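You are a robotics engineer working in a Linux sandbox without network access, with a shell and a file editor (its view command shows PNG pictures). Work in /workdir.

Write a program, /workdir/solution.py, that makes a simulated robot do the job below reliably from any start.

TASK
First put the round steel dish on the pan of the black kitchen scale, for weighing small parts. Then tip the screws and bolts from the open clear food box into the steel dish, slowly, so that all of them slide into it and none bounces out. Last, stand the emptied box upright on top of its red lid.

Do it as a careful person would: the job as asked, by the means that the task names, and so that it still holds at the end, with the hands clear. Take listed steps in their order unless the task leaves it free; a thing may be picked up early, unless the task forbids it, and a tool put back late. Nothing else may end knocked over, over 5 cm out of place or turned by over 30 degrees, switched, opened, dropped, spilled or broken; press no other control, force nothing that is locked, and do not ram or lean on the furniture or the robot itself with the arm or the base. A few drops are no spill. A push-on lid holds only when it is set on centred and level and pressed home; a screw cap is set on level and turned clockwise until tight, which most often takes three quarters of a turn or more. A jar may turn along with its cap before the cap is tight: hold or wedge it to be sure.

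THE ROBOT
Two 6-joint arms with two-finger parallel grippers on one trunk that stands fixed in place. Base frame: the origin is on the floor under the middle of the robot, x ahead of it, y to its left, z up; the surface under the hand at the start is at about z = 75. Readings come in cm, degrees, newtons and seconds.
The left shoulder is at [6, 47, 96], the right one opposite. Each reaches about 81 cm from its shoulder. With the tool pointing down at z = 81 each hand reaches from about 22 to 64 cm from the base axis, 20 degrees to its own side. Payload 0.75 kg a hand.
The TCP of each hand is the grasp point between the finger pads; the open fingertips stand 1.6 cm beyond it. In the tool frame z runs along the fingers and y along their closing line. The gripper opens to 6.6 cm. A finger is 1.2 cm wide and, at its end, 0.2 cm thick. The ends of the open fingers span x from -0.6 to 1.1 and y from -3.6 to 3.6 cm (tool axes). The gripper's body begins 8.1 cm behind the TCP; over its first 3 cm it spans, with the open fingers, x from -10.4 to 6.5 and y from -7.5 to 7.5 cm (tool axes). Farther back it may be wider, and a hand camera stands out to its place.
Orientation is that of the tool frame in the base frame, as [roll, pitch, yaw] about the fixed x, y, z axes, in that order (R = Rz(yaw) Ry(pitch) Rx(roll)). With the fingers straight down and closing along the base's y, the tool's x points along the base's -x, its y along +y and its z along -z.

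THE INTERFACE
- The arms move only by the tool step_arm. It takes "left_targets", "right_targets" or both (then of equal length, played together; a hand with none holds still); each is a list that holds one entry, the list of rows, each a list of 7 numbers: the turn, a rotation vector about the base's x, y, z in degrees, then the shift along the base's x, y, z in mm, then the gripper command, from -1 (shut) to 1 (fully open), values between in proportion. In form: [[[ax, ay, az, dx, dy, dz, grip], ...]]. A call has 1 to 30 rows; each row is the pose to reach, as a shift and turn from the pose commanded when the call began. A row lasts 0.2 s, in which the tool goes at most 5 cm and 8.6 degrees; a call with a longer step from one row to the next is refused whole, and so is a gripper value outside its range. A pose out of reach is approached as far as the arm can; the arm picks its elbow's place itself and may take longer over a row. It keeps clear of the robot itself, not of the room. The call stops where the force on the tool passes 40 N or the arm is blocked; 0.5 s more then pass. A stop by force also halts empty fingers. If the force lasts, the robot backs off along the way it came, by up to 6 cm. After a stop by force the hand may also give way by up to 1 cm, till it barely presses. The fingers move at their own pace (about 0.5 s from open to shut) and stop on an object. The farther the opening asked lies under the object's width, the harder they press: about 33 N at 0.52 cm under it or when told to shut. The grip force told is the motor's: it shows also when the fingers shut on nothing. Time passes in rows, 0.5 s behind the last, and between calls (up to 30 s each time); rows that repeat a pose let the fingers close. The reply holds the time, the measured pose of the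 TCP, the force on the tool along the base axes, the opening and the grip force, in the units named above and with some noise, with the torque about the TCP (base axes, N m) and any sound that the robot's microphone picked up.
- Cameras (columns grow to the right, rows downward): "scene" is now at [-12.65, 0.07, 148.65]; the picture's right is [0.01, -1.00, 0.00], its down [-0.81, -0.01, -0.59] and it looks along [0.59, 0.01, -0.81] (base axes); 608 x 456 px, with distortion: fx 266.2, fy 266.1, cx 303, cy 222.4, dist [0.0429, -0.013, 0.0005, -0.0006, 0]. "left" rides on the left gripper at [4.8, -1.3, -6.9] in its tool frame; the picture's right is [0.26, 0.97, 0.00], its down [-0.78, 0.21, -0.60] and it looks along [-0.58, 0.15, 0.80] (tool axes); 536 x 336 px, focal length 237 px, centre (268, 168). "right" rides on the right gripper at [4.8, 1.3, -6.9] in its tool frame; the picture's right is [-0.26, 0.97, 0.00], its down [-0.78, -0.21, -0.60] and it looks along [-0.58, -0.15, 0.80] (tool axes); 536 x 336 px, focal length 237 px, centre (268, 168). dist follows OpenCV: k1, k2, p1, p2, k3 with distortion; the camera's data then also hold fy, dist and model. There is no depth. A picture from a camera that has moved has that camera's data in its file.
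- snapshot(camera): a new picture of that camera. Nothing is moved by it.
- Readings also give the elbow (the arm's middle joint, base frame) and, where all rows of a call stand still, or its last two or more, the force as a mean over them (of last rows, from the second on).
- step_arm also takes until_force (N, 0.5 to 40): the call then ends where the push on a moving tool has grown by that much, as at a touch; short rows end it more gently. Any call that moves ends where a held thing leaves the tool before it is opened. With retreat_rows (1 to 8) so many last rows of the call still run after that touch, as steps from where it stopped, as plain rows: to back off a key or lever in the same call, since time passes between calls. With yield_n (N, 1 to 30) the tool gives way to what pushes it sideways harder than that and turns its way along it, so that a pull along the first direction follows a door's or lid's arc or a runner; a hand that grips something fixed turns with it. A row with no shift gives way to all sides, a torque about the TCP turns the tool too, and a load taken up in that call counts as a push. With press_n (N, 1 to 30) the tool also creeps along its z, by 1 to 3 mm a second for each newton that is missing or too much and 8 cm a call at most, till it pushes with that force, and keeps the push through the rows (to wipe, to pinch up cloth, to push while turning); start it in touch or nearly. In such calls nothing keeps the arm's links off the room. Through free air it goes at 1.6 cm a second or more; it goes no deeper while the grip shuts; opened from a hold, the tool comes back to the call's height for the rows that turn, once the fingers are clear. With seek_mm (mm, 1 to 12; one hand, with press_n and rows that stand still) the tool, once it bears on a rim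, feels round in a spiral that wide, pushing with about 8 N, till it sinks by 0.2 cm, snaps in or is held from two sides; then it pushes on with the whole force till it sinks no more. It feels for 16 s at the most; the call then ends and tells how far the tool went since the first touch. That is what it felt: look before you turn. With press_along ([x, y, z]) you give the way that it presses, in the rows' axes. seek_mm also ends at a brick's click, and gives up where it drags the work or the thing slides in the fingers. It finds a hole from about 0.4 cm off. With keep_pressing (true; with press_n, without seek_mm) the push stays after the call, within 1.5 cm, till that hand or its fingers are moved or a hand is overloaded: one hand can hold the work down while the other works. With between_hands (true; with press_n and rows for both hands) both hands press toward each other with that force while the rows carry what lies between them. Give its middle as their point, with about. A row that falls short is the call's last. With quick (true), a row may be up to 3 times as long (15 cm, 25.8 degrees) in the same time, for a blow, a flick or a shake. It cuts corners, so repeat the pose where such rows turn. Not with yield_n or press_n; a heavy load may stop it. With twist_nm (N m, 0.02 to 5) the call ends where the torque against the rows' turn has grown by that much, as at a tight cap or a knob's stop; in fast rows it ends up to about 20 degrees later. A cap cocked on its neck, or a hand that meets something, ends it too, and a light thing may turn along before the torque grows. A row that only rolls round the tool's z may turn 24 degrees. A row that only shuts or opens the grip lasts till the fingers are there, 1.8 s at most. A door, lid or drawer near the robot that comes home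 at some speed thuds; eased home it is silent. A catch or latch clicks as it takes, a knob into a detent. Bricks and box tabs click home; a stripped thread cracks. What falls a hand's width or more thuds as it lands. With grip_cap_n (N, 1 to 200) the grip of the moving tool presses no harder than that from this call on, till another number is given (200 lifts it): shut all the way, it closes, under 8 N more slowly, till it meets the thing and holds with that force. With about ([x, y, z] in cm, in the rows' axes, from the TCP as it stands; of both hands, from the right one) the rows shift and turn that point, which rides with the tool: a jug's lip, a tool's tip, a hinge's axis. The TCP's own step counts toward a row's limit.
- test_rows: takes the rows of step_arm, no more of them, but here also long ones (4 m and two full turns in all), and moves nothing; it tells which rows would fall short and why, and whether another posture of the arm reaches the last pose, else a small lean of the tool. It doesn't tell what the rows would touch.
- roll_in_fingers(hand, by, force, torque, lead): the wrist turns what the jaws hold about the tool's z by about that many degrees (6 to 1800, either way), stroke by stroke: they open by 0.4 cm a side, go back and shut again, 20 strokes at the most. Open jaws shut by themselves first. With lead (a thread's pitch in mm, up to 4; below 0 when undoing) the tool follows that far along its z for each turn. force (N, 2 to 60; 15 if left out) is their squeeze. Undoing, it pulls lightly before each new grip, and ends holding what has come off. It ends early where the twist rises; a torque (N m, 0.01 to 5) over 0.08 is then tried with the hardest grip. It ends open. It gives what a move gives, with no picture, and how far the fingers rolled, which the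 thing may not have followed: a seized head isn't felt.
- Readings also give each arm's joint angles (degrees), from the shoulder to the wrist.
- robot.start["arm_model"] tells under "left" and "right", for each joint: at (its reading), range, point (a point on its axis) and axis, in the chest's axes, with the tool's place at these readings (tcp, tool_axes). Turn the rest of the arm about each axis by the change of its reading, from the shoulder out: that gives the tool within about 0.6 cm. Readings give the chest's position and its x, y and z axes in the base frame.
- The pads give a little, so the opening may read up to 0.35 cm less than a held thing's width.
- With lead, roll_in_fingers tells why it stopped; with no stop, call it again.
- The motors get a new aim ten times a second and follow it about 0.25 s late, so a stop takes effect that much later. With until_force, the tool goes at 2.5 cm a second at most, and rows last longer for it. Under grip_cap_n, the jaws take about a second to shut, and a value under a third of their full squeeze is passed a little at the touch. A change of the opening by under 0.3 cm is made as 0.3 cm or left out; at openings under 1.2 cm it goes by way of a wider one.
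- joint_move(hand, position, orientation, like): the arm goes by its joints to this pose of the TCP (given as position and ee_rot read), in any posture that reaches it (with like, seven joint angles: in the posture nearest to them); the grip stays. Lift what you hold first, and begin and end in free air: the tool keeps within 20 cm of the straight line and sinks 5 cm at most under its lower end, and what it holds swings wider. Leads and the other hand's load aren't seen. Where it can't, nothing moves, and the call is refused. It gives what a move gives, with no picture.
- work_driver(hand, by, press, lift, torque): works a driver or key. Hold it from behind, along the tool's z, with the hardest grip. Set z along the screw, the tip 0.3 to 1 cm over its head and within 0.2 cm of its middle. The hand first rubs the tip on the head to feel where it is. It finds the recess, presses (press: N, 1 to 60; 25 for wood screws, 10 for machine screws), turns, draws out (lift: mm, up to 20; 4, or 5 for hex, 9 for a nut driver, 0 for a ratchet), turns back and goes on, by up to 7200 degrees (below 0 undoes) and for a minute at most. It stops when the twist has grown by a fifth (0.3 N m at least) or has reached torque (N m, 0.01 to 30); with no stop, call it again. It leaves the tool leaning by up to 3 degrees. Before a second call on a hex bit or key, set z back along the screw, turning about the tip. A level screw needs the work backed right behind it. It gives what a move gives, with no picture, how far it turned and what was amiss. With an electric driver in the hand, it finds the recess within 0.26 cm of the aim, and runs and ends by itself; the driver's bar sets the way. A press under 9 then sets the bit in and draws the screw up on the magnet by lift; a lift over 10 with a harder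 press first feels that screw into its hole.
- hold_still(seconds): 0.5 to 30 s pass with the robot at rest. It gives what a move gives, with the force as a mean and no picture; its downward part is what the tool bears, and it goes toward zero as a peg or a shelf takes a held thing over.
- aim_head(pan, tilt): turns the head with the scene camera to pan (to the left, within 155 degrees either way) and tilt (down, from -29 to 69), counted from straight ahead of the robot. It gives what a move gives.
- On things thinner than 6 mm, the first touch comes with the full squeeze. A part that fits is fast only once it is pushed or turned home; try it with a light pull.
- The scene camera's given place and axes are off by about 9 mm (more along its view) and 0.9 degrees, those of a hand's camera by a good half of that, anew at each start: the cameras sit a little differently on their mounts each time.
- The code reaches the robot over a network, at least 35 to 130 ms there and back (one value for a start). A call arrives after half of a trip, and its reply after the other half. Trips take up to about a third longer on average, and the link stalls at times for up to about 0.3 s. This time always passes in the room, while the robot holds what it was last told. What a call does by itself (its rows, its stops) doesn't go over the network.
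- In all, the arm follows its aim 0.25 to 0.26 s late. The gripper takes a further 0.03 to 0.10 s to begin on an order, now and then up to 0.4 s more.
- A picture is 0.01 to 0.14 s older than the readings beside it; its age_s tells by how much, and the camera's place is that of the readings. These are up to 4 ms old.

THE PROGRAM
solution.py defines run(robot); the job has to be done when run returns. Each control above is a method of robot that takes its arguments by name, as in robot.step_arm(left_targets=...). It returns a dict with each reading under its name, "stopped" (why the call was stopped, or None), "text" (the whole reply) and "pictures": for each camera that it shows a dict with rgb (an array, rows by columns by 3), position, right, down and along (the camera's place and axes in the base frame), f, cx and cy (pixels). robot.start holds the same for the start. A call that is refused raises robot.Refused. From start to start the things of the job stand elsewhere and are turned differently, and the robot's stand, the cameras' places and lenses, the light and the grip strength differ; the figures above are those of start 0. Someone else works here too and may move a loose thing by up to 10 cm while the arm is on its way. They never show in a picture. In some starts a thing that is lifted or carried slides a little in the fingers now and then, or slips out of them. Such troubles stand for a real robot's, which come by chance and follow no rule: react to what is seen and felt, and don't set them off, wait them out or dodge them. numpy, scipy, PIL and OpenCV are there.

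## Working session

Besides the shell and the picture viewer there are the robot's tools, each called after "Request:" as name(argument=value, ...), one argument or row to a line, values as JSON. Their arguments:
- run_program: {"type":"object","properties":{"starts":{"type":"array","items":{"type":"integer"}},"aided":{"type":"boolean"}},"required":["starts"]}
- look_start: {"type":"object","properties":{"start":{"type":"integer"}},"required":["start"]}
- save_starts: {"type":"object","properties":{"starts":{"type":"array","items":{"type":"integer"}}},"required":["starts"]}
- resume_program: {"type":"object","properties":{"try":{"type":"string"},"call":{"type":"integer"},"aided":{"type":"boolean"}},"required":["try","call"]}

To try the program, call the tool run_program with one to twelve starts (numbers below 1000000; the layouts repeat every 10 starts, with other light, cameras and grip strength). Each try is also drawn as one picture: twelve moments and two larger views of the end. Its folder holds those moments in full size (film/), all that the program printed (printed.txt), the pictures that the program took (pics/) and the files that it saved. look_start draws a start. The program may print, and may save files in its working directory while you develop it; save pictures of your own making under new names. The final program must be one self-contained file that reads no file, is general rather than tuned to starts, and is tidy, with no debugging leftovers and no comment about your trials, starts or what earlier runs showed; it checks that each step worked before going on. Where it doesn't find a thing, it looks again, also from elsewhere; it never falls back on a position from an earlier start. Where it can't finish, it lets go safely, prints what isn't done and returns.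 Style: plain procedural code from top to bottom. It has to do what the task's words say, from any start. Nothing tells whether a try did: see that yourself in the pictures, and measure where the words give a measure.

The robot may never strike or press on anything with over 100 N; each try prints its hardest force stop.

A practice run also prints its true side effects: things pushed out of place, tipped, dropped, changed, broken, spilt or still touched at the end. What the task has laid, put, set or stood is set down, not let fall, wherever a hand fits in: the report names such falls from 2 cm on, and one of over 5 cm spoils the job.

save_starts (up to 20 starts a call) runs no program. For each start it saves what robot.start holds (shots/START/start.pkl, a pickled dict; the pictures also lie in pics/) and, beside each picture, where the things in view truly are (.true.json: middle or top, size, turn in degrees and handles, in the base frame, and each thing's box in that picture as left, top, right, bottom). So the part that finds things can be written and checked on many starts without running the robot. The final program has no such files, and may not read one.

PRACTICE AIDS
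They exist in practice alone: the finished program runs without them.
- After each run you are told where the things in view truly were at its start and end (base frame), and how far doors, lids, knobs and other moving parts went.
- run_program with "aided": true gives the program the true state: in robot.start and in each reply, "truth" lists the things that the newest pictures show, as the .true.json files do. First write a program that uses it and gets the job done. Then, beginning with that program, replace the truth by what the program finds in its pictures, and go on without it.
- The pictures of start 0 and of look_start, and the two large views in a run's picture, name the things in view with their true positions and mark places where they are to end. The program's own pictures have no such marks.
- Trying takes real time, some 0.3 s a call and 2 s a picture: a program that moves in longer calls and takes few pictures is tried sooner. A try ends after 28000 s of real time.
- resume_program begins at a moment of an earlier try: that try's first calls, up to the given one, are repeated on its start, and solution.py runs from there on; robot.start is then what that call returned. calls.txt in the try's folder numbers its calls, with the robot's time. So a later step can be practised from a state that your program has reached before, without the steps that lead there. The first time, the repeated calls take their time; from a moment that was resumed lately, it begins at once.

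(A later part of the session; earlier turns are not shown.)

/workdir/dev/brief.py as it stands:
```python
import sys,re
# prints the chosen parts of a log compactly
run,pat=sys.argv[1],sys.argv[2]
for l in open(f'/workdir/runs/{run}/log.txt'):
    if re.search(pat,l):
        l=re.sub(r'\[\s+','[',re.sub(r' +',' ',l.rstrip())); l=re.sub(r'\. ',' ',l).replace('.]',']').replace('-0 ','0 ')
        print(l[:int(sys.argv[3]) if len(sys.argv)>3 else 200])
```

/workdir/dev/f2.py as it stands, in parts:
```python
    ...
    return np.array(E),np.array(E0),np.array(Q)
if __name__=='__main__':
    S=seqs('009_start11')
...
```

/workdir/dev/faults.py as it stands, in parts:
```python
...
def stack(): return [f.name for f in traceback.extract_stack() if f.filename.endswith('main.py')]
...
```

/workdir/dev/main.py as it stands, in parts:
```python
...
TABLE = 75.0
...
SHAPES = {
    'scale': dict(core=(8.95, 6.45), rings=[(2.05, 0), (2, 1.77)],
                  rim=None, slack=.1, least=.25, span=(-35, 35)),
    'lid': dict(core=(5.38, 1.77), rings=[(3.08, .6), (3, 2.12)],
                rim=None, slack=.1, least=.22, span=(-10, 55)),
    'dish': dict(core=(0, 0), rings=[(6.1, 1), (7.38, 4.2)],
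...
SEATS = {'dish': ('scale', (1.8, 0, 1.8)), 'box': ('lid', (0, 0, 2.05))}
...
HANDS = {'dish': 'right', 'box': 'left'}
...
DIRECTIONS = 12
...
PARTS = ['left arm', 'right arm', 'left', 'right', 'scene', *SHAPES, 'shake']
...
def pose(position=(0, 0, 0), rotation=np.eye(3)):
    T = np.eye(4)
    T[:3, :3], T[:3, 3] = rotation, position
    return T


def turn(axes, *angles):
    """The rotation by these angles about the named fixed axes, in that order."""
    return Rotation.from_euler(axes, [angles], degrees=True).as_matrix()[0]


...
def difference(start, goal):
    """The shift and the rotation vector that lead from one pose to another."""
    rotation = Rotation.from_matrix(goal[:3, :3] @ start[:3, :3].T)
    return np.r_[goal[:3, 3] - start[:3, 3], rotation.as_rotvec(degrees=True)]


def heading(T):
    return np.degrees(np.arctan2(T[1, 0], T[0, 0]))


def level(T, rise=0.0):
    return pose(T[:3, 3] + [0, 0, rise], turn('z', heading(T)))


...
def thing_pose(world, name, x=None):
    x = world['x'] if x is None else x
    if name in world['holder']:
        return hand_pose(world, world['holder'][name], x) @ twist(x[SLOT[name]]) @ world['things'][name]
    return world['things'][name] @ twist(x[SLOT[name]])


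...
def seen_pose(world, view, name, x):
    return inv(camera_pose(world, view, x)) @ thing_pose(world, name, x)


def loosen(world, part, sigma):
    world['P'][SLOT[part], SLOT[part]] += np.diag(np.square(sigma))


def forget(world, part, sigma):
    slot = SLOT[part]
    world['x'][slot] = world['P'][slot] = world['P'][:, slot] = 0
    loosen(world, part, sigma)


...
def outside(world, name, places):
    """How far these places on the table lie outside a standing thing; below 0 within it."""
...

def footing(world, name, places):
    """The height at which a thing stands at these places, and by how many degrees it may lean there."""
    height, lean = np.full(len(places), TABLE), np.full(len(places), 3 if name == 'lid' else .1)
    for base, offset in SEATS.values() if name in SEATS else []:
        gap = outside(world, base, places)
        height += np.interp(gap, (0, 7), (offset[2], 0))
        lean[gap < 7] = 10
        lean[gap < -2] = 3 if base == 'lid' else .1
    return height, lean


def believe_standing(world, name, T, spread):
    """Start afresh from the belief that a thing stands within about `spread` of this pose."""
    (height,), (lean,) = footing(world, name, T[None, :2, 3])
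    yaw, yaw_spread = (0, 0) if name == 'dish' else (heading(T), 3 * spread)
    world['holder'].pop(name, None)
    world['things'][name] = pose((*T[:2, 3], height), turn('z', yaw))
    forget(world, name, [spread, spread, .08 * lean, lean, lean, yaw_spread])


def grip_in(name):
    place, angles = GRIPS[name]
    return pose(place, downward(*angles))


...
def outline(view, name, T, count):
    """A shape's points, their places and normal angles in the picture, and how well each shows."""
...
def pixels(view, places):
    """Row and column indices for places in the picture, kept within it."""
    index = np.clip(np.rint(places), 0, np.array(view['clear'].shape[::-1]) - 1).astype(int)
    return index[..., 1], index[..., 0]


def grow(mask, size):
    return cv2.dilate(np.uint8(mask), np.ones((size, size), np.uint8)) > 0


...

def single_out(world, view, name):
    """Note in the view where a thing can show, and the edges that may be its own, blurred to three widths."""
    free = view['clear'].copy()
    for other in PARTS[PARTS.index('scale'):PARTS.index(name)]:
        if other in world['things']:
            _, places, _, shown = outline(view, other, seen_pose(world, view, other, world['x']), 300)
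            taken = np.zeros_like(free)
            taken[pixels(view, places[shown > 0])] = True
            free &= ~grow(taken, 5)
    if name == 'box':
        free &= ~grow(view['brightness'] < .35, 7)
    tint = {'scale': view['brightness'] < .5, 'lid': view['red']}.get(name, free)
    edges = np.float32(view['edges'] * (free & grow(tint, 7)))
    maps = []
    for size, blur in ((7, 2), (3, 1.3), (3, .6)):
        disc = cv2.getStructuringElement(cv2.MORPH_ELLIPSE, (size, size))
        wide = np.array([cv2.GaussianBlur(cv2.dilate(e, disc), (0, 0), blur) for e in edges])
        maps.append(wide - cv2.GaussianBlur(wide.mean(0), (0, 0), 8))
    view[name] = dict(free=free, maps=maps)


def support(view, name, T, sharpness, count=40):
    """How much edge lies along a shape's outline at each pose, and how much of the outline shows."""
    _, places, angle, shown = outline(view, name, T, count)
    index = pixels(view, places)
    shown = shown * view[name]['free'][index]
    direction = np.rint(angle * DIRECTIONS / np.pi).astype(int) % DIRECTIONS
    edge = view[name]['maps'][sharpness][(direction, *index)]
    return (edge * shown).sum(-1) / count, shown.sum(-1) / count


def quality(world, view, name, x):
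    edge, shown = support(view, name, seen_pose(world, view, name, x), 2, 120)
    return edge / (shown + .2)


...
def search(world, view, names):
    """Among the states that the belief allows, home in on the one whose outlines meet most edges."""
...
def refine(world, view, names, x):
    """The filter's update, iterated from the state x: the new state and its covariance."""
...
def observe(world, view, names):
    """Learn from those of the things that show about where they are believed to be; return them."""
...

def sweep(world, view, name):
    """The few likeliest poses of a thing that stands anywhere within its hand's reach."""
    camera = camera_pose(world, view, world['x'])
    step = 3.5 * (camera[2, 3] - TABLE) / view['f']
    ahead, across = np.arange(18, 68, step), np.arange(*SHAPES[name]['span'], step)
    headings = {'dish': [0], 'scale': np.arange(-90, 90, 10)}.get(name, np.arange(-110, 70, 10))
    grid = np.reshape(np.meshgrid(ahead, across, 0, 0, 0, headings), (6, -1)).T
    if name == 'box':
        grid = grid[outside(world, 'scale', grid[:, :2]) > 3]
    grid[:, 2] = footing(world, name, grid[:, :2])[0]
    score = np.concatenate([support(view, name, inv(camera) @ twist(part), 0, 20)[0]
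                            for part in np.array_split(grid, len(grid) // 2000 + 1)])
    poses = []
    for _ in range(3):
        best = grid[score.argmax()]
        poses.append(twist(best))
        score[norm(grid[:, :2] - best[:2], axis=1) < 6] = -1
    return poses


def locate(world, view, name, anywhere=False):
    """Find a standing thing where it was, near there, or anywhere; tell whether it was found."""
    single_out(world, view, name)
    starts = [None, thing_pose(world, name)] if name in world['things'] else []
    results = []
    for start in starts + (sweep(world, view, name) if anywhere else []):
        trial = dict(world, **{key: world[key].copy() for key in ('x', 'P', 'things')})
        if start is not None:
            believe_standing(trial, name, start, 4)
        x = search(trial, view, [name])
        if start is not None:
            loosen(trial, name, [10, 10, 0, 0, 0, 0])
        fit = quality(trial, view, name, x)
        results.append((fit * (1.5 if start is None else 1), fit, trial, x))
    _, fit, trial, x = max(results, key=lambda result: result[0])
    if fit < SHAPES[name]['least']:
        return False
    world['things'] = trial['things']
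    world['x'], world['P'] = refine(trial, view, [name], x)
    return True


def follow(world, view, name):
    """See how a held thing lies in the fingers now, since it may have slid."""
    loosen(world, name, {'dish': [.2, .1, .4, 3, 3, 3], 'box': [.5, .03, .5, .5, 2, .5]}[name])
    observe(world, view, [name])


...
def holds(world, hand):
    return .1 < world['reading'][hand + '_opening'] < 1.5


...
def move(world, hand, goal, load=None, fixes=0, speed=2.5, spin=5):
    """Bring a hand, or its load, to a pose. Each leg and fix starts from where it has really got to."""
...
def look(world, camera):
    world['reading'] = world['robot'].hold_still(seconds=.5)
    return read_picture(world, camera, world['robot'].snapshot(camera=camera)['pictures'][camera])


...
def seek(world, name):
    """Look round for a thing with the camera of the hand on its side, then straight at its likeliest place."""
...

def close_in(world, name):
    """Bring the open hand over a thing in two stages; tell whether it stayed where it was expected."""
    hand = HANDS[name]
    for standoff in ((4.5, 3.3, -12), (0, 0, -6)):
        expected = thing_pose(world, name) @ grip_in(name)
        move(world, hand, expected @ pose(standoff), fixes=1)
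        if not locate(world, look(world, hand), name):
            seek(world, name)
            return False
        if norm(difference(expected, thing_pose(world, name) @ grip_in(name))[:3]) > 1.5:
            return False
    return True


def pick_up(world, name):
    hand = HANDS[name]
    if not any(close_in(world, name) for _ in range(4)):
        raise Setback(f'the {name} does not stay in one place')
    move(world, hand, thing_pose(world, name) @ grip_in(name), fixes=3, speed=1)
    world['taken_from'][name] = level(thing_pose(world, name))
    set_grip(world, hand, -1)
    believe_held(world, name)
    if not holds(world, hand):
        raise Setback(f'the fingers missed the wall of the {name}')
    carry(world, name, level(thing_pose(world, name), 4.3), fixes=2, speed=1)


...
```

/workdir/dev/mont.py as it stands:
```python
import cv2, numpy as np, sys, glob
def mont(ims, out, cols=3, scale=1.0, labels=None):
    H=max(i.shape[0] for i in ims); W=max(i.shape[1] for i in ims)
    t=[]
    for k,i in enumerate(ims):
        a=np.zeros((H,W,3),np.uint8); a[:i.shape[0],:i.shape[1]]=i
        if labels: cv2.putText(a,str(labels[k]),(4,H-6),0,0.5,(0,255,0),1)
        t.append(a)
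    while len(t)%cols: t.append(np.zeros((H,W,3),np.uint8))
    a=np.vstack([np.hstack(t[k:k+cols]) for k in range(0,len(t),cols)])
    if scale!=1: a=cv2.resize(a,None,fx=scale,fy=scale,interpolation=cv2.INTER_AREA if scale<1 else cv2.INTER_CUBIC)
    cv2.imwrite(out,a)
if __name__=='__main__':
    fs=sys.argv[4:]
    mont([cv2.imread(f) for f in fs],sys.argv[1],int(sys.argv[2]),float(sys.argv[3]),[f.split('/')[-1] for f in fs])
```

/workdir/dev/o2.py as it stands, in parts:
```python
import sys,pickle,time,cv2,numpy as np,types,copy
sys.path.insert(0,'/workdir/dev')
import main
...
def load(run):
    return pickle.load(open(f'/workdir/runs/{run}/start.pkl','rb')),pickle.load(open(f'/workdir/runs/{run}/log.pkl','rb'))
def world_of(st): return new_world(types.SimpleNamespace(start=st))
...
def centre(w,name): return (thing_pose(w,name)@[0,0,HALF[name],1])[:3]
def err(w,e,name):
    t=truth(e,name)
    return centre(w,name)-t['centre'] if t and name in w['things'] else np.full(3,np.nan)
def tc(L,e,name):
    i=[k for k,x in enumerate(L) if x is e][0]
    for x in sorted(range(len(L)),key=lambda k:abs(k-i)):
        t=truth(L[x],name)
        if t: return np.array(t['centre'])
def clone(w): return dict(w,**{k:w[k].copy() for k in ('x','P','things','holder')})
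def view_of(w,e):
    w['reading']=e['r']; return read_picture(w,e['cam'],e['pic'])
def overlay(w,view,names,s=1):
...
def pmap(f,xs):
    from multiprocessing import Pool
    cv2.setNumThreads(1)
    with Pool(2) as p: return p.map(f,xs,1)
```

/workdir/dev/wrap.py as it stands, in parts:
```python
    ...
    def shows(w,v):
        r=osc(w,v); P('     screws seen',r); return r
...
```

View /workdir/m.png

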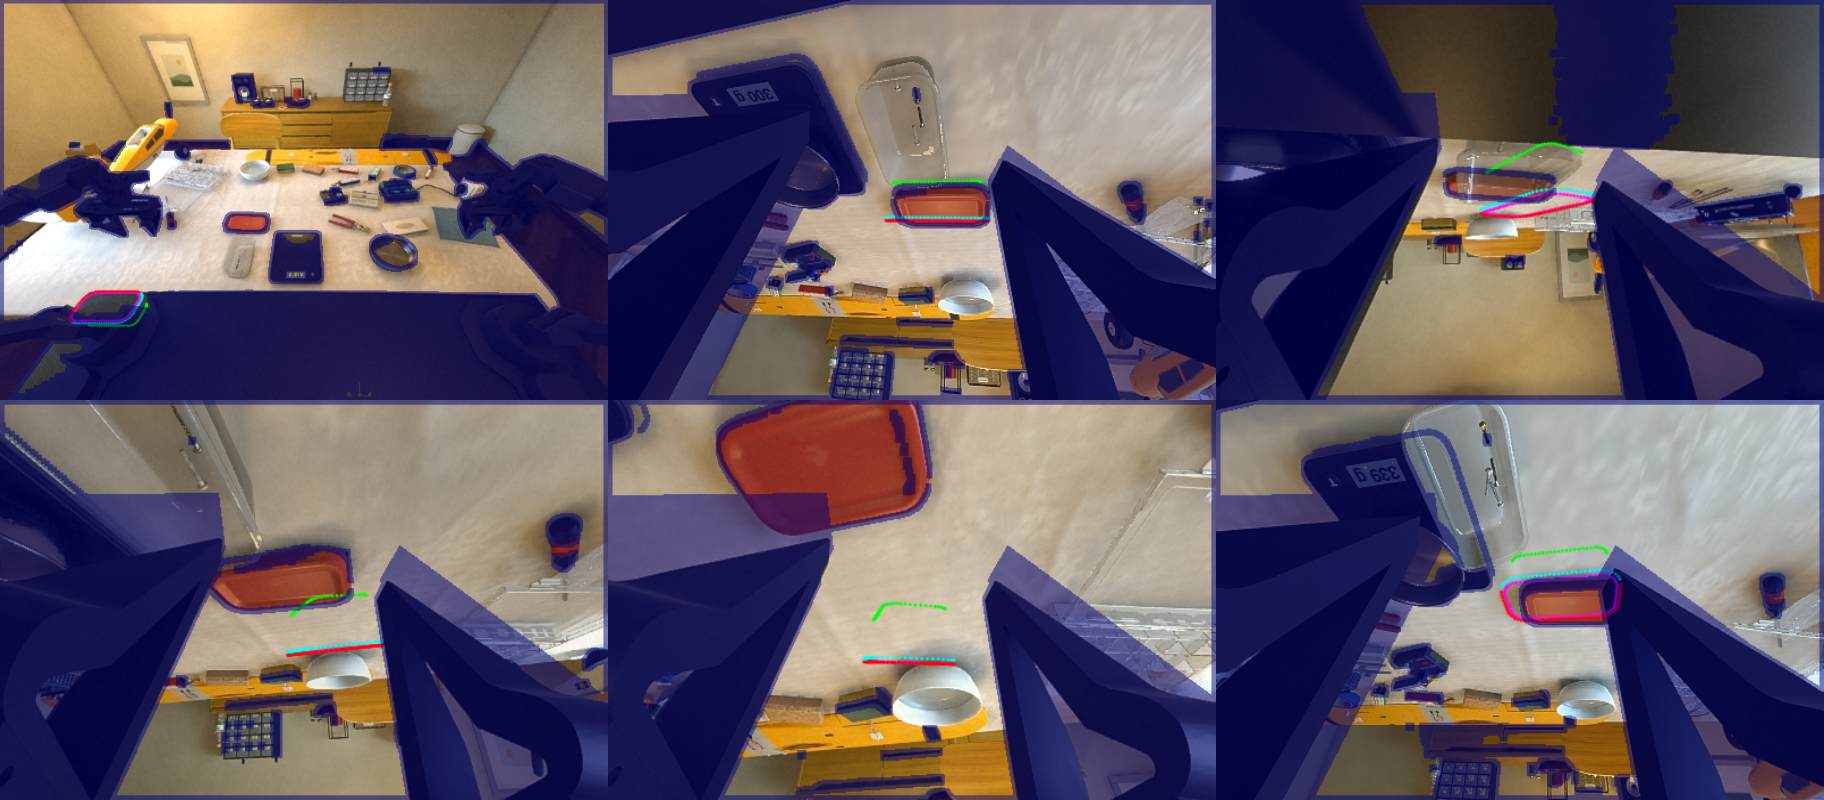

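```bash
cd /workdir && python - <<'E'
p='dev/main.py'; s=open(p).read()
old=s[s.index("def footing("):s.index("def grip_in(")]
new='''def footing(world, name, places):
    """The height at which a thing stands at these places: on the table, or on what it belongs on."""
    base, offset = SEATS.get(name, (None, (0, 0, 0)))
    return TABLE + offset[2] * (outside(world, base, places) < 0)


def believe_standing(world, name, T, spread, fallen=False):
    """Start afresh from the belief that a thing stands within about `spread` of this pose.

    The lid does not lie quite flat, and a fallen thing may lean on the edge of the lid or the scale.
    """
    place = T[None, :2, 3]
    height = footing(world, name, place)[0]
    lean = 3 if name == 'lid' or (name == 'box' and height > TABLE) else .1
    if fallen and any(-3 < outside(world, base, place)[0] < 8 for base in ('scale', 'lid')):
        height, lean = TABLE + 1, 10
    yaw, yaw_spread = (0, 0) if name == 'dish' else (heading(T), 3 * spread)
    world['holder'].pop(name, None)
    world['things'][name] = pose((*place[0], height), turn('z', yaw))
    forget(world, name, [spread, spread, .1 * lean, lean, lean, yaw_spread])


'''
s=s.replace(old,new)
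s=s.replace("grid[:, 2] = footing(world, name, grid[:, :2])[0]","grid[:, 2] = footing(world, name, grid[:, :2])")
s=s.replace("np.arange(18, 68, step)","np.arange(22, 68, step)")
old=s[s.index("def locate("):s.index("def follow(")]
new='''def locate(world, view, name, anywhere=False):
    """Find a standing thing where it was, near there, or anywhere; tell whether it was found."""
    single_out(world, view, name)
    starts = [(thing_pose(world, name), spread) for spread in (0, 4) if name in world['things']]
    if anywhere:
        starts += [(start, 2) for start in sweep(world, view, name)]
    results = []
    for start, spread in starts:
        trial = dict(world, **{key: world[key].copy() for key in ('x', 'P', 'things')})
        if spread:
            believe_standing(trial, name, start, spread)
        x = search(trial, view, [name])
        if spread:
            loosen(trial, name, [10, 10, 0, 0, 0, 0])
        fit = quality(trial, view, name, x)
        results.append((fit * (1 if spread else 1.5), fit, trial, x))
    _, fit, trial, x = max(results, key=lambda result: result[0])
    if fit < SHAPES[name]['least']:
        return False
    world['things'] = trial['things']
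    world['x'], world['P'] = refine(trial, view, [name], x)
    return True


'''
s=s.replace(old,new)
old=s[s.index("def close_in("):s.index("def pick_up(")]
new='''def close_in(world, name):
    """Bring the open hand over a thing in two stages; tell whether it stayed where it was expected."""
    hand, found = HANDS[name], level(thing_pose(world, name))
    for standoff in ((4.5, 3.3, -12), (0, 0, -6)):
        move(world, hand, found @ grip_in(name) @ pose(standoff), fixes=1)
        if not locate(world, look(world, hand), name):
            seek(world, name)
            return False
        expected, found = found, thing_pose(world, name)
        if norm(difference(expected, found)[:3]) > 1.5:
            return False
    return True


'''
s=s.replace(old,new)
s=s.replace("""    hand = HANDS[name]
    believe_standing(world, name, thing_pose(world, name), 1)
""","""    hand = HANDS[name]
    fallen = not holds(world, hand)
    believe_standing(world, name, thing_pose(world, name), 2 if fallen else 1, fallen)
""")
open(p,'w').write(s)
E
cat > dev/v3.py <<'E'
# true against false fits in sweeps, with more candidates than the program takes
import sys,glob,os; sys.path.insert(0,'/workdir/dev')
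from o2 import *
import main as M, inspect
exec(inspect.getsource(M.sweep).replace('range(3)','range(7)').replace('def sweep','def sweep7'),M.__dict__)
RUNS=sorted(os.path.basename(os.path.dirname(p)) for p in glob.glob('/workdir/runs/01[0-35]_*/log.pkl'))
def cands(w,v,e,L,name):
    M.single_out(w,v,name); out=[]
    for T in M.sweep7(w,v,name):
        t=clone(w); M.believe_standing(t,name,T,2); x=M.search(t,v,[name]); t['x']=x
        ed,sh=M.support(v,name,M.seen_pose(t,v,name,x),2,120)
        out.append((ed,sh,centre(t,name),M.heading(M.thing_pose(t,name)),centre(t,name)-tc(L,e,name)))
    return out
def job(run):
    st,L=load(run); res=[]
    e=L[0]; w=world_of(st); v=view_of(w,e)
    for name in SHAPES:
        res.append((run,0,name,cands(w,v,e,L,name)))
        M.locate(w,v,name,True)
    return res
if __name__=='__main__':
    R=sum(pmap(job,RUNS),[]); pickle.dump(R,open('/workdir/dev/v3.pkl','wb'))
E
cat > dev/v3s.py <<'E'
import pickle,numpy as np,sys
np.set_printoptions(precision=2,suppress=True,linewidth=200)
R=pickle.load(open('/workdir/dev/'+(sys.argv[1] if len(sys.argv)>1 else 'v3.pkl'),'rb'))
for name in ('scale','lid','dish','box'):
  for label,f in (('q.2',lambda c:c[0]/(c[1]+.2)),('q1',lambda c:c[0]/(c[1]+1)),('edge',lambda c:c[0])):
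    rows=[]
    for run,i,n,C in R:
        if n!=name: continue
        good=[np.linalg.norm(c[4][:2])<4.5 for c in C]
        T=[f(c) for c,g in zip(C[:3],good) if g]; F=[(f(c),tuple(c[2].round()[:2].tolist())) for c,g in zip(C,good) if not g]
        rows.append((max(T+[0]),*max(F+[(1e-3,())]),run[4:],i))
    if not rows: continue
    rows.sort(key=lambda r:r[0]/r[1])
    print(name,label,'n',len(rows),'true min %.2f med %.2f'%(min(r[0] for r in rows),np.median([r[0] for r in rows])),'false max %.2f med %.2f'%(max(r[1] for r in rows),np.median([r[1] for r in rows])),'worst',[(round(float(r[0]/r[1]),2),*r[2:]) for r in rows[:3]])
E
time OMP_NUM_THREADS=1 python dev/v3.py && python dev/v3s.py
```

```text
scale q.2 n 32 true min 0.51 med 0.57 false max 0.45 med 0.33 worst [(1.17, (32.0, -0.0), 'start31', 0), (1.18, (32.0, 0.0), 'start34', 0), (1.26, (33.0, 1.0), 'start27', 0)]
scale q1 n 32 true min 0.30 med 0.34 false max 0.27 med 0.20 worst [(1.15, (32.0, -0.0), 'start31', 0), (1.17, (32.0, 0.0), 'start34', 0), (1.24, (33.0, 1.0), 'start27', 0)]
scale edge n 32 true min 0.57 med 0.65 false max 0.53 med 0.39 worst [(1.13, (32.0, -0.0), 'start31', 0), (1.14, (32.0, 0.0), 'start34', 0), (1.21, (33.0, 1.0), 'start27', 0)]
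lid q.2 n 32 true min 0.00 med 0.67 false max 0.68 med 0.45 worst [(0.0, (57.0, 24.0), 'start35', 0), (1.0, (61.0, 17.0), 'start36', 0), (1.0, (56.0, 22.0), 'start29', 0)]
lid q1 n 32 true min 0.00 med 0.39 false max 0.40 med 0.27 worst [(0.0, (57.0, 24.0), 'start35', 0), (1.0, (60.0, 23.0), 'start46', 0), (1.0, (56.0, 22.0), 'start29', 0)]
lid edge n 32 true min 0.00 med 0.76 false max 0.79 med 0.52 worst [(0.0, (57.0, 24.0), 'start35', 0), (1.0, (60.0, 23.0), 'start46', 0), (1.0, (56.0, 22.0), 'start29', 0)]
dish q.2 n 32 true min 0.00 med 0.47 false max 0.41 med 0.21 worst [(0.0, (30.0, -22.0), 'start33', 0), (1.78, (56.0, -18.0), 'start32', 0), (1.87, (27.0, 4.0), 'start23', 0)]
dish q1 n 32 true min 0.00 med 0.30 false max 0.26 med 0.14 worst [(0.0, (30.0, -22.0), 'start33', 0), (1.8, (56.0, -18.0), 'start32', 0), (1.94, (27.0, 4.0), 'start23', 0)]
dish edge n 32 true min 0.00 med 0.68 false max 0.58 med 0.30 worst [(0.0, (30.0, -22.0), 'start33', 0), (1.83, (56.0, -18.0), 'start32', 0), (1.96, (38.0, 18.0), 'start41', 0)]
box q.2 n 32 true min 0.27 med 0.34 false max 0.35 med 0.19 worst [(1.02, (38.0, 18.0), 'start29', 0), (1.05, (36.0, 26.0), 'start35', 0), (1.24, (26.0, 14.0), 'start43', 0)]
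box q1 n 32 true min 0.21 med 0.26 false max 0.27 med 0.14 worst [(1.03, (38.0, 18.0), 'start29', 0), (1.05, (36.0, 26.0), 'start35', 0), (1.39, (26.0, 14.0), 'start43', 0)]
box edge n 32 true min 0.71 med 0.87 false max 0.92 med 0.42 worst [(1.03, (38.0, 18.0), 'start29', 0), (1.05, (36.0, 26.0), 'start35', 0), (1.56, (25.0, 47.0), 'start43', 0)]
real	2m17.203s
user	4m23.165s
sys	0m5.517s
```

```bash
cd /workdir && sed -i 's/<4.5 for/<6.2 for/' dev/v3s.py && python dev/v3s.py | grep -v ' q1 ' && cat > dev/v4.py <<'E'
import sys; sys.path.insert(0,'/workdir/dev')
from v3 import *
ims=[]
for run,name in (('013_start31','scale'),('013_start34','scale'),('011_start27','scale'),('015_start43','box'),('011_start22','lid'),('015_start42','box')):
    st,L=load(run); e=L[0]; w=world_of(st); v=view_of(w,e)
    for n in SHAPES:
        if n==name: break
        M.locate(w,v,n,True)
    M.single_out(w,v,name); best=(0,)
    for k,T in enumerate(M.sweep7(w,v,name)):
        t=clone(w); M.believe_standing(t,name,T,2); t['x']=M.search(t,v,[name]); q=M.quality(t,v,name,t['x'])
        if np.linalg.norm((centre(t,name)-tc(L,e,name))[:2])>6.2 and q>best[0]: best=(q,k,t)
    print(run,name,best[:2],centre(best[2],name),M.heading(M.thing_pose(best[2],name)))
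    ims.append(overlay(best[2],v,[name],2)[340:780,120:820])
cv2.imwrite('/workdir/m.png',np.vstack([np.hstack(ims[:2]),np.hstack(ims[2:4]),np.hstack(ims[4:])]))
R=pickle.load(open('/workdir/dev/v3.pkl','rb'))
E=np.array([max(C[:3],key=lambda c:c[0])[4] for r,i,n,C in R if n=='scale']); print(E.mean(0),E.std(0),E.min(0),E.max(0))
E
OMP_NUM_THREADS=1 python dev/v4.py
```

```text
scale q.2 n 32 true min 0.51 med 0.57 false max 0.45 med 0.33 worst [(1.17, (32.0, -0.0), 'start31', 0), (1.18, (32.0, 0.0), 'start34', 0), (1.26, (33.0, 1.0), 'start27', 0)]
scale edge n 32 true min 0.57 med 0.65 false max 0.53 med 0.39 worst [(1.13, (32.0, -0.0), 'start31', 0), (1.14, (32.0, 0.0), 'start34', 0), (1.21, (33.0, 1.0), 'start27', 0)]
lid q.2 n 32 true min 0.64 med 0.67 false max 0.68 med 0.22 worst [(1.01, (61.0, 25.0), 'start27', 0), (1.1, (60.0, 25.0), 'start35', 0), (1.2, (59.0, 24.0), 'start12', 0)]
lid edge n 32 true min 0.72 med 0.76 false max 0.77 med 0.23 worst [(1.0, (61.0, 25.0), 'start27', 0), (1.1, (60.0, 25.0), 'start35', 0), (1.18, (59.0, 24.0), 'start12', 0)]
dish q.2 n 32 true min 0.40 med 0.47 false max 0.25 med 0.21 worst [(1.63, (28.0, 3.0), 'start33', 0), (1.78, (56.0, -18.0), 'start32', 0), (1.87, (27.0, 4.0), 'start23', 0)]
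dish edge n 32 true min 0.56 med 0.68 false max 0.34 med 0.30 worst [(1.83, (28.0, 3.0), 'start33', 0), (1.83, (56.0, -18.0), 'start32', 0), (1.96, (38.0, 18.0), 'start41', 0)]
box q.2 n 32 true min 0.27 med 0.34 false max 0.28 med 0.19 worst [(1.24, (26.0, 14.0), 'start43', 0), (1.26, (22.0, -1.0), 'start31', 0), (1.42, (23.0, -2.0), 'start36', 0)]
box edge n 32 true min 0.71 med 0.87 false max 0.52 med 0.41 worst [(1.56, (25.0, 47.0), 'start43', 0), (1.59, (25.0, 40.0), 'start20', 0), (1.63, (25.0, 48.0), 'start33', 0)]
013_start31 scale (np.float64(0.45312725657860115), 1) [32.43 -0.08 75.9 ] 0.8414078358613505
013_start34 scale (np.float64(0.4296528934023944), 1) [31.69  0.49 75.9 ] -0.4220053148882327
011_start27 scale (np.float64(0.4298872394898376), 1) [33.05  1.47 75.9 ] -0.35132157201582137
015_start43 box (np.float64(0.2316504641367895), 6) [26.53 14.45 78.05] -90.00510717278526
011_start22 lid (np.float64(0.37240266067490313), 3) [61.22 27.91 75.44] -87.12351570814145
015_start42 box (np.float64(0.1662263231446826), 3) [24.31 50.57 78.05] -91.82676832780805
[ 1.64  0.36 -0.  ] [0.87 1.07 0.  ] [ 0.26 -1.56 -0.  ] [3.66 2.58 0.  ]
```

View /workdir/m.png

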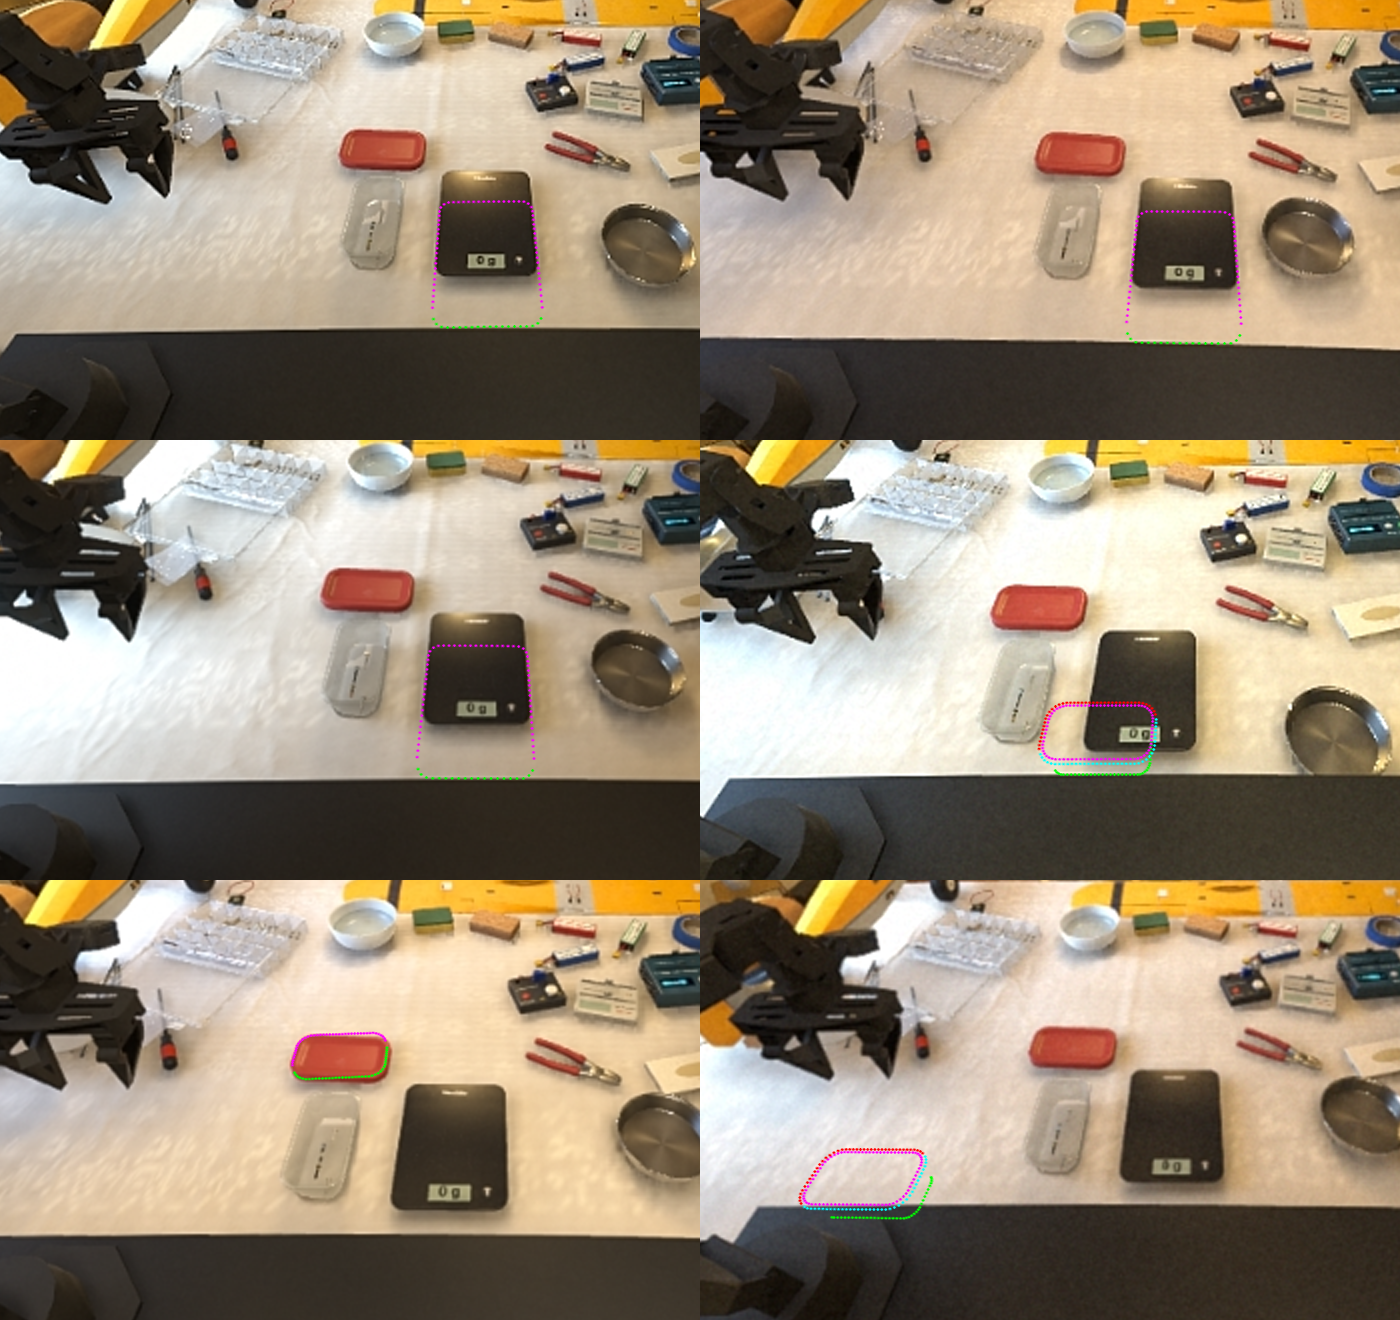

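```bash
cd /workdir && python - <<'E'
p='dev/main.py'; s=open(p).read()
old=s[s.index("def single_out("):s.index("def quality(")]
new='''def single_out(world, view, name):
    """Note in the view where a thing can show, where its colour is, and the edges blurred to three widths."""
    free = view['clear'].copy()
    for other in PARTS[PARTS.index('scale'):PARTS.index(name)]:
        if other in world['things']:
            _, places, _, shown = outline(view, other, seen_pose(world, view, other, world['x']), 300)
            taken = np.zeros_like(free)
            taken[pixels(view, places[shown > 0])] = True
            free &= ~grow(taken, 5)
    if name == 'box':
        free &= ~grow(view['brightness'] < .35, 7)
    tint = grow({'scale': view['brightness'] < .5, 'lid': view['red']}.get(name, np.ones_like(free)), 3)
    edges = np.float32(view['edges'] * (free & grow(tint, 5)))
    maps = []
    for size, blur in ((7, 2), (3, 1.3), (3, .6)):
        disc = cv2.getStructuringElement(cv2.MORPH_ELLIPSE, (size, size))
        wide = np.array([cv2.GaussianBlur(cv2.dilate(e, disc), (0, 0), blur) for e in edges])
        maps.append(wide - cv2.GaussianBlur(wide.mean(0), (0, 0), 8))
    view[name] = dict(free=free, tint=tint, maps=maps)


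def support(view, name, T, sharpness, count=40):
    """For each pose: how much edge lies on the outline with the thing's colour inside, and how much shows."""
    _, places, angle, shown = outline(view, name, T, count)
    index = pixels(view, places)
    inside = pixels(view, places + 5 * np.stack([np.cos(angle), np.sin(angle)], -1))
    shown = shown * view[name]['free'][index]
    direction = np.rint(angle * DIRECTIONS / np.pi).astype(int) % DIRECTIONS
    edge = view[name]['maps'][sharpness][(direction, *index)] * view[name]['tint'][inside]
    return (edge * shown).sum(-1) / count, shown.sum(-1) / count


'''
s=s.replace(old,new)
s=s.replace("""        fit = quality(trial, view, name, x)
        results.append((fit * (1 if spread else 1.5), fit, trial, x))
    _, fit, trial, x = max(results, key=lambda result: result[0])
    if fit < SHAPES[name]['least']:
""","""        edge, _ = support(view, name, seen_pose(trial, view, name, x), 2, 120)
        results.append((edge * (1 if spread else 1.5), trial, x))
    _, trial, x = max(results, key=lambda result: result[0])
    if quality(trial, view, name, x) < SHAPES[name]['least']:
""")
open(p,'w').write(s)
E
cat > dev/v5.py <<'E'
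import sys; sys.path.insert(0,'/workdir/dev')
from o2 import *
st,L=load('011_start20'); e=L[13]; w=world_of(st); v=view_of(w,e); w.update(e['after'])
_,pl,an,sh=outline(v,'scale',seen_pose(w,v,'scale',w['x']),40)
n=np.c_[np.cos(an),np.sin(an)]; print('inward?',np.mean(((pl.mean(0)-pl)*n).sum(1)>0))
E
OMP_NUM_THREADS=1 python dev/v5.py
```

```text
inward? 0.0
```

```bash
cd /workdir && sed -i 's/inside = pixels(view, places + 5 \* np.stack/inside = pixels(view, places - 5 * np.stack/' dev/main.py && cat > dev/v6.py <<'E'
# replays every logged look from the belief it had, with the present code; prints qualities and errors by kind of look
import sys,glob,os,collections; sys.path.insert(0,'/workdir/dev')
from o2 import *
import main as M
RUNS=sorted(os.path.basename(os.path.dirname(p)) for p in glob.glob('/workdir/runs/01[01]_*/log.pkl'))+['012_start30','013_start32','013_start35','013_start36','015_start46','015_start47']
def job(run):
    st,L=load(run); res=[]
    for i,e in enumerate(L):
        w=world_of(st); w.update({k:v.copy() for k,v in e['w'].items()}); tag=e['tag']
        if not (tag=='survey' or tag.startswith(('calibrate','pick_up/close_in','set_on_seat'))): continue
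        v=view_of(w,e); Q={}
        oq=M.quality
        def q(w_,v_,n,x): Q[n]=oq(w_,v_,n,x); return Q[n]
        M.quality=q
        if tag=='survey':
            names=list(SHAPES); [M.locate(w,v,n,True) for n in names]; tag+='0' if i==0 else ''
        elif tag.startswith('calibrate'): names=M.observe(w,v,list(SHAPES))
        elif tag.startswith('pick_up'): names=['dish' if e['cam']=='right' else 'box']; M.locate(w,v,names[0])
        else:
            n=list(w['holder'])[0]; M.follow(w,v,n); names=[n,SEATS[n][0]]; M.locate(w,v,names[1])
        M.quality=oq
        for n in names: res.append((tag.split('/')[0],n,Q[n],np.linalg.norm(err(w,e,n)),run,i))
    return res
if __name__=='__main__':
    R=sum(pmap(job,RUNS),[]); G=collections.defaultdict(list)
    for r in R: G[r[:2]].append(r[2:])
    for k,g in sorted(G.items()):
        q=np.array([x[0] for x in g]); er=np.array([x[1] for x in g])
        print(k,len(g),'q min %.2f p10 %.2f med %.2f'%(q.min(),np.percentile(q,10),np.median(q)),g[q.argmin()][2:],'err med %.1f max %.1f'%(np.nanmedian(er),np.nanmax(er)),g[np.nanargmax(er)][2:])
E
time OMP_NUM_THREADS=1 python dev/v3.py && python dev/v3s.py | grep -v ' q1 '
```

```text
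scale q.2 n 32 true min 0.50 med 0.57 false max 0.39 med 0.30 worst [(1.57, (42.0, -2.0), 'start49', 0), (1.6, (28.0, 4.0), 'start28', 0), (1.65, (32.0, -1.0), 'start20', 0)]
scale edge n 32 true min 0.56 med 0.64 false max 0.44 med 0.33 worst [(1.57, (28.0, 4.0), 'start28', 0), (1.59, (42.0, -2.0), 'start49', 0), (1.61, (32.0, -1.0), 'start20', 0)]
lid q.2 n 32 true min 0.64 med 0.67 false max 0.68 med 0.22 worst [(1.0, (61.0, 25.0), 'start27', 0), (1.23, (58.0, 28.0), 'start25', 0), (1.92, (57.0, 20.0), 'start35', 0)]
lid edge n 32 true min 0.73 med 0.76 false max 0.78 med 0.24 worst [(1.0, (61.0, 25.0), 'start27', 0), (1.25, (58.0, 28.0), 'start25', 0), (1.94, (57.0, 20.0), 'start35', 0)]
dish q.2 n 32 true min 0.40 med 0.47 false max 0.25 med 0.22 worst [(1.69, (28.0, 3.0), 'start33', 0), (1.75, (63.0, -22.0), 'start37', 0), (1.82, (64.0, -21.0), 'start34', 0)]
dish edge n 32 true min 0.56 med 0.68 false max 0.35 med 0.30 worst [(1.81, (63.0, -22.0), 'start37', 0), (1.85, (64.0, -21.0), 'start34', 0), (1.89, (28.0, 3.0), 'start33', 0)]
box q.2 n 32 true min 0.27 med 0.34 false max 0.28 med 0.19 worst [(1.26, (22.0, -1.0), 'start31', 0), (1.28, (44.0, 16.0), 'start21', 0), (1.41, (23.0, -2.0), 'start36', 0)]
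box edge n 32 true min 0.72 med 0.87 false max 0.56 med 0.41 worst [(1.58, (44.0, 16.0), 'start21', 0), (1.58, (25.0, 47.0), 'start43', 0), (1.6, (25.0, 48.0), 'start33', 0)]
real	2m55.754s
user	5m35.615s
sys	0m6.198s
```

```bash
cd /workdir && time OMP_NUM_THREADS=1 python dev/v6.py
```

```text
('calibrate', 'box') 135 q min 0.18 p10 0.22 med 0.31 ('011_start28', 7) err med 0.5 max 3.1 ('013_start35', 1)
('calibrate', 'dish') 77 q min 0.24 p10 0.32 med 0.43 ('015_start47', 5) err med 0.7 max 3.0 ('013_start35', 2)
('calibrate', 'lid') 111 q min 0.25 p10 0.46 med 0.57 ('010_start14', 6) err med 0.7 max 3.7 ('013_start35', 1)
('calibrate', 'scale') 129 q min 0.26 p10 0.38 med 0.47 ('011_start24', 1) err med 0.7 max 3.0 ('011_start27', 1)
('pick_up', 'box') 44 q min 0.25 p10 0.27 med 0.31 ('013_start35', 15) err med 0.3 max 0.8 ('015_start46', 20)
('pick_up', 'dish') 52 q min 0.35 p10 0.40 med 0.46 ('012_start30', 13) err med 0.4 max 0.9 ('015_start47', 12)
('set_on_seat', 'box') 21 q min 0.27 p10 0.29 med 0.33 ('010_start14', 24) err med 0.5 max 1.0 ('012_start30', 28)
('set_on_seat', 'dish') 21 q min 0.45 p10 0.47 med 0.50 ('011_start24', 11) err med 0.8 max 1.9 ('015_start46', 17)
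('set_on_seat', 'lid') 21 q min 0.38 p10 0.39 med 0.41 ('013_start35', 33) err med 0.4 max 0.9 ('015_start46', 30)
('set_on_seat', 'scale') 21 q min 0.41 p10 0.42 med 0.43 ('012_start30', 15) err med 0.3 max 0.9 ('015_start46', 17)
('survey', 'box') 45 q min 0.26 p10 0.29 med 0.37 ('010_start12', 12) err med 0.4 max 1.0 ('010_start11', 25)
('survey', 'dish') 45 q min 0.40 p10 0.48 med 0.52 ('015_start47', 11) err med 0.3 max 0.9 ('015_start47', 16)
('survey', 'lid') 45 q min 0.31 p10 0.33 med 0.61 ('010_start12', 26) err med 0.4 max 0.8 ('010_start11', 25)
('survey', 'scale') 45 q min 0.43 p10 0.47 med 0.52 ('011_start27', 25) err med 0.5 max 1.0 ('015_start46', 31)
('survey0', 'box') 20 q min 0.27 p10 0.29 med 0.34 ('010_start12', 0) err med 2.0 max 3.7 ('013_start35', 0)
('survey0', 'dish') 20 q min 0.40 p10 0.43 med 0.47 ('011_start23', 0) err med 2.5 max 4.3 ('013_start35', 0)
('survey0', 'lid') 20 q min 0.64 p10 0.65 med 0.67 ('011_start24', 0) err med 2.4 max 4.4 ('013_start35', 0)
('survey0', 'scale') 20 q min 0.51 p10 0.53 med 0.57 ('011_start27', 0) err med 2.6 max 4.6 ('013_start35', 0)
real	5m52.813s
user	11m24.319s
sys	0m7.979s
```

```bash
cd /workdir && python dev/brief.py 015_start49 'LOOK.*(pick_up|set_on_seat)|locate' 130 | sed -n '5,40p' | grep -v survey; cat > dev/v7.py <<'E'
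# local re-search from a wrong belief: near (should be found) and far (should be refused)
import sys,glob,os,collections; sys.path.insert(0,'/workdir/dev')
from o2 import *
import main as M
RUNS=['011_start%d'%k for k in range(20,30)]+['010_start11','010_start12']
def job(run):
    st,L=load(run); res=[]; rng=np.random.default_rng(int(run[-2:]))
    for i,e in enumerate(L):
        tag=e['tag']
        if not tag.startswith(('pick_up/close_in','set_on_seat')): continue
        w0=world_of(st); w0.update({k:v.copy() for k,v in e['w'].items()}); v=view_of(w0,e)
        n=('dish' if e['cam']=='right' else 'box') if tag.startswith('pick') else SEATS[list(w0['holder'])[0]][0]
        for d in (7,10,10,17,22):
            w=clone(w0); a=rng.uniform(0,2*np.pi)
            w['things'][n]=pose((d*np.cos(a),d*np.sin(a),0))@w['things'][n]@pose(rotation=turn('z',0 if n=='dish' else rng.uniform(-15,15)))
            Q={}; oq=M.quality
            def q(w_,v_,n,x): Q[n]=oq(w_,v_,n,x); return 1
            M.quality=q; M.locate(w,v,n); M.quality=oq
            res.append((n,d,Q[n],np.linalg.norm(err(w,e,n)[:2]),run,i))
    return res
if __name__=='__main__':
    R=sum(pmap(job,RUNS),[]); pickle.dump(R,open('/workdir/dev/v7.pkl','wb'))
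    for n in SHAPES:
        g=[r for r in R if r[0]==n]
        t=np.array([r[2] for r in g if r[3]<1.5]); f=np.sort([r[2] for r in g if r[3]>=1.5])[::-1]
        print(n,'found',[(d,sum(r[3]<1.5 for r in g if r[1]==d),sum(r[1]==d for r in g)) for d in (7,10,17,22)],'true q',np.sort(t)[:4],'false q',f[:14],len(f))
E
time OMP_NUM_THREADS=1 python dev/v7.py
```

```text
#8 call 52 t89.0 LOOK right pick_up/close_in
 locate True d44 d45 | dish [29.4 -25.9 77.1] h0 t0 ERR [0.5 0 0 ] true t0 low 75.0
#9 call 55 t92.6 LOOK right pick_up/close_in
 locate True d43 d43 | dish [29.4 -25.9 77.1] h0 t0 ERR [0.5 0 0 ] true t0 low 75.0
#11 call 65 t107.6 LOOK scene set_on_seat
 locate True s4 s48 | scale [35.7 -0.9 75.9] h1 t0 ERR [0.7 0.1 0 ] true t0 low 75.0
#12 call 69 t112.9 LOOK scene set_on_seat
 locate True s50 s50 | scale [35.7 -0.9 75.9] h1 t0 ERR [0.7 0.1 0 ] true t0 low 75.0
 locate True s66 s66 s66 s30 s29 | scale [35.8 -0.9 75.9] h1 t0
 locate True l67 l66 l66 l66 l66 | lid [52.3 20.3 76.4] h-89 t3 ERR [0.3 0.4 0.1] true t3 low 75.0
 locate True d55 d55 d57 d26 d22 | dish [36.6 -0.4 78.9] h0 t0 ERR [0.2 0 0 ] true t0 low 76.8
 locate True b35 b35 b36 b35 b35 | box [33.1 18 78.1] h2 t0 ERR [0.1 0 0.1] true t0 low 75.0
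#14 call 87 t146.8 LOOK left pick_up/close_in
 locate True b11 b31 | box [33.4 18.2 78.1] h0 t0 ERR [0.4 0.2 0.1] true t0 low 75.0
#15 call 90 t150.6 LOOK left pick_up/close_in
 locate True b29 b29 | box [33.4 18.1 78.1] h1 t0 ERR [0.4 0.1 0.1] true t0 low 75.0
#16 call 93 t154.4 LOOK left pick_up/close_in
 locate True b31 b31 | box [33.4 18.1 78.1] h1 t0 ERR [0.4 0.1 0.1] true t0 low 75.0
#35 call 215 t366.0 LOOK right set_on_seat/look_at_held_box/look_at
 locate True l-1 l51 | lid [52.4 20.1 76.5] h-89 t3 ERR [0.4 0.2 0.2] true t3 low 75.0
#36 call 219 t371.6 LOOK right set_on_seat/look_at_held_box/look_at
 locate True l41 l42 | lid [52.4 20.1 76.5] h-89 t4 ERR [0.4 0.2 0.2] true t3 low 75.0
 locate True s66 s67 s66 s29 s30 | scale [36 -0.9 75.9] h1 t0
 locate True l38 l38 l38 l37 l20 | lid [52.4 20.2 76.5] h-89 t4 ERR [0.4 0.2 0.2] true t3 low 75.0
 locate True d55 d58 d54 d20 d25 | dish [36.7 -0.4 78.9] h0 t0 ERR [0.3 0 0 ] true t0 low 76.8
 locate True b46 b45 b46 b46 b17 | box [52.6 20.1 80.2] h-91 t9 ERR [0.4 0.4 0.2] true t5 low 76.3
scale found [(7, np.int64(13), 13), (10, np.int64(26), 26), (17, np.int64(1), 13), (22, np.int64(0), 13)] true q [0.32 0.41 0.41 0.42] false q [0.34 0.27 0.26 0.25 0.25 0.24 0.21 0.21 0.2  0.19 0.18 0.17 0.16 0.15] 25
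lid found [(7, np.int64(13), 13), (10, np.int64(26), 26), (17, np.int64(5), 13), (22, np.int64(0), 13)] true q [0.36 0.37 0.38 0.39] false q [0.3  0.29 0.27 0.2  0.2  0.19 0.18 0.16 0.15 0.15 0.15 0.14 0.09 0.09] 21
dish found [(7, np.int64(26), 26), (10, np.int64(50), 52), (17, np.int64(4), 26), (22, np.int64(0), 26)] true q [0.33 0.34 0.34 0.34] false q [0.25 0.23 0.22 0.22 0.22 0.2  0.2  0.2  0.19 0.19 0.19 0.18 0.18 0.18] 50
box found [(7, np.int64(24), 24), (10, np.int64(48), 48), (17, np.int64(7), 24), (22, np.int64(0), 24)] true q [0.09 0.14 0.17 0.18] false q [0.46 0.43 0.41 0.38 0.35 0.34 0.29 0.27 0.25 0.24 0.24 0.24 0.23 0.23] 41
real	1m48.814s
user	3m21.407s
sys	0m2.432s
```

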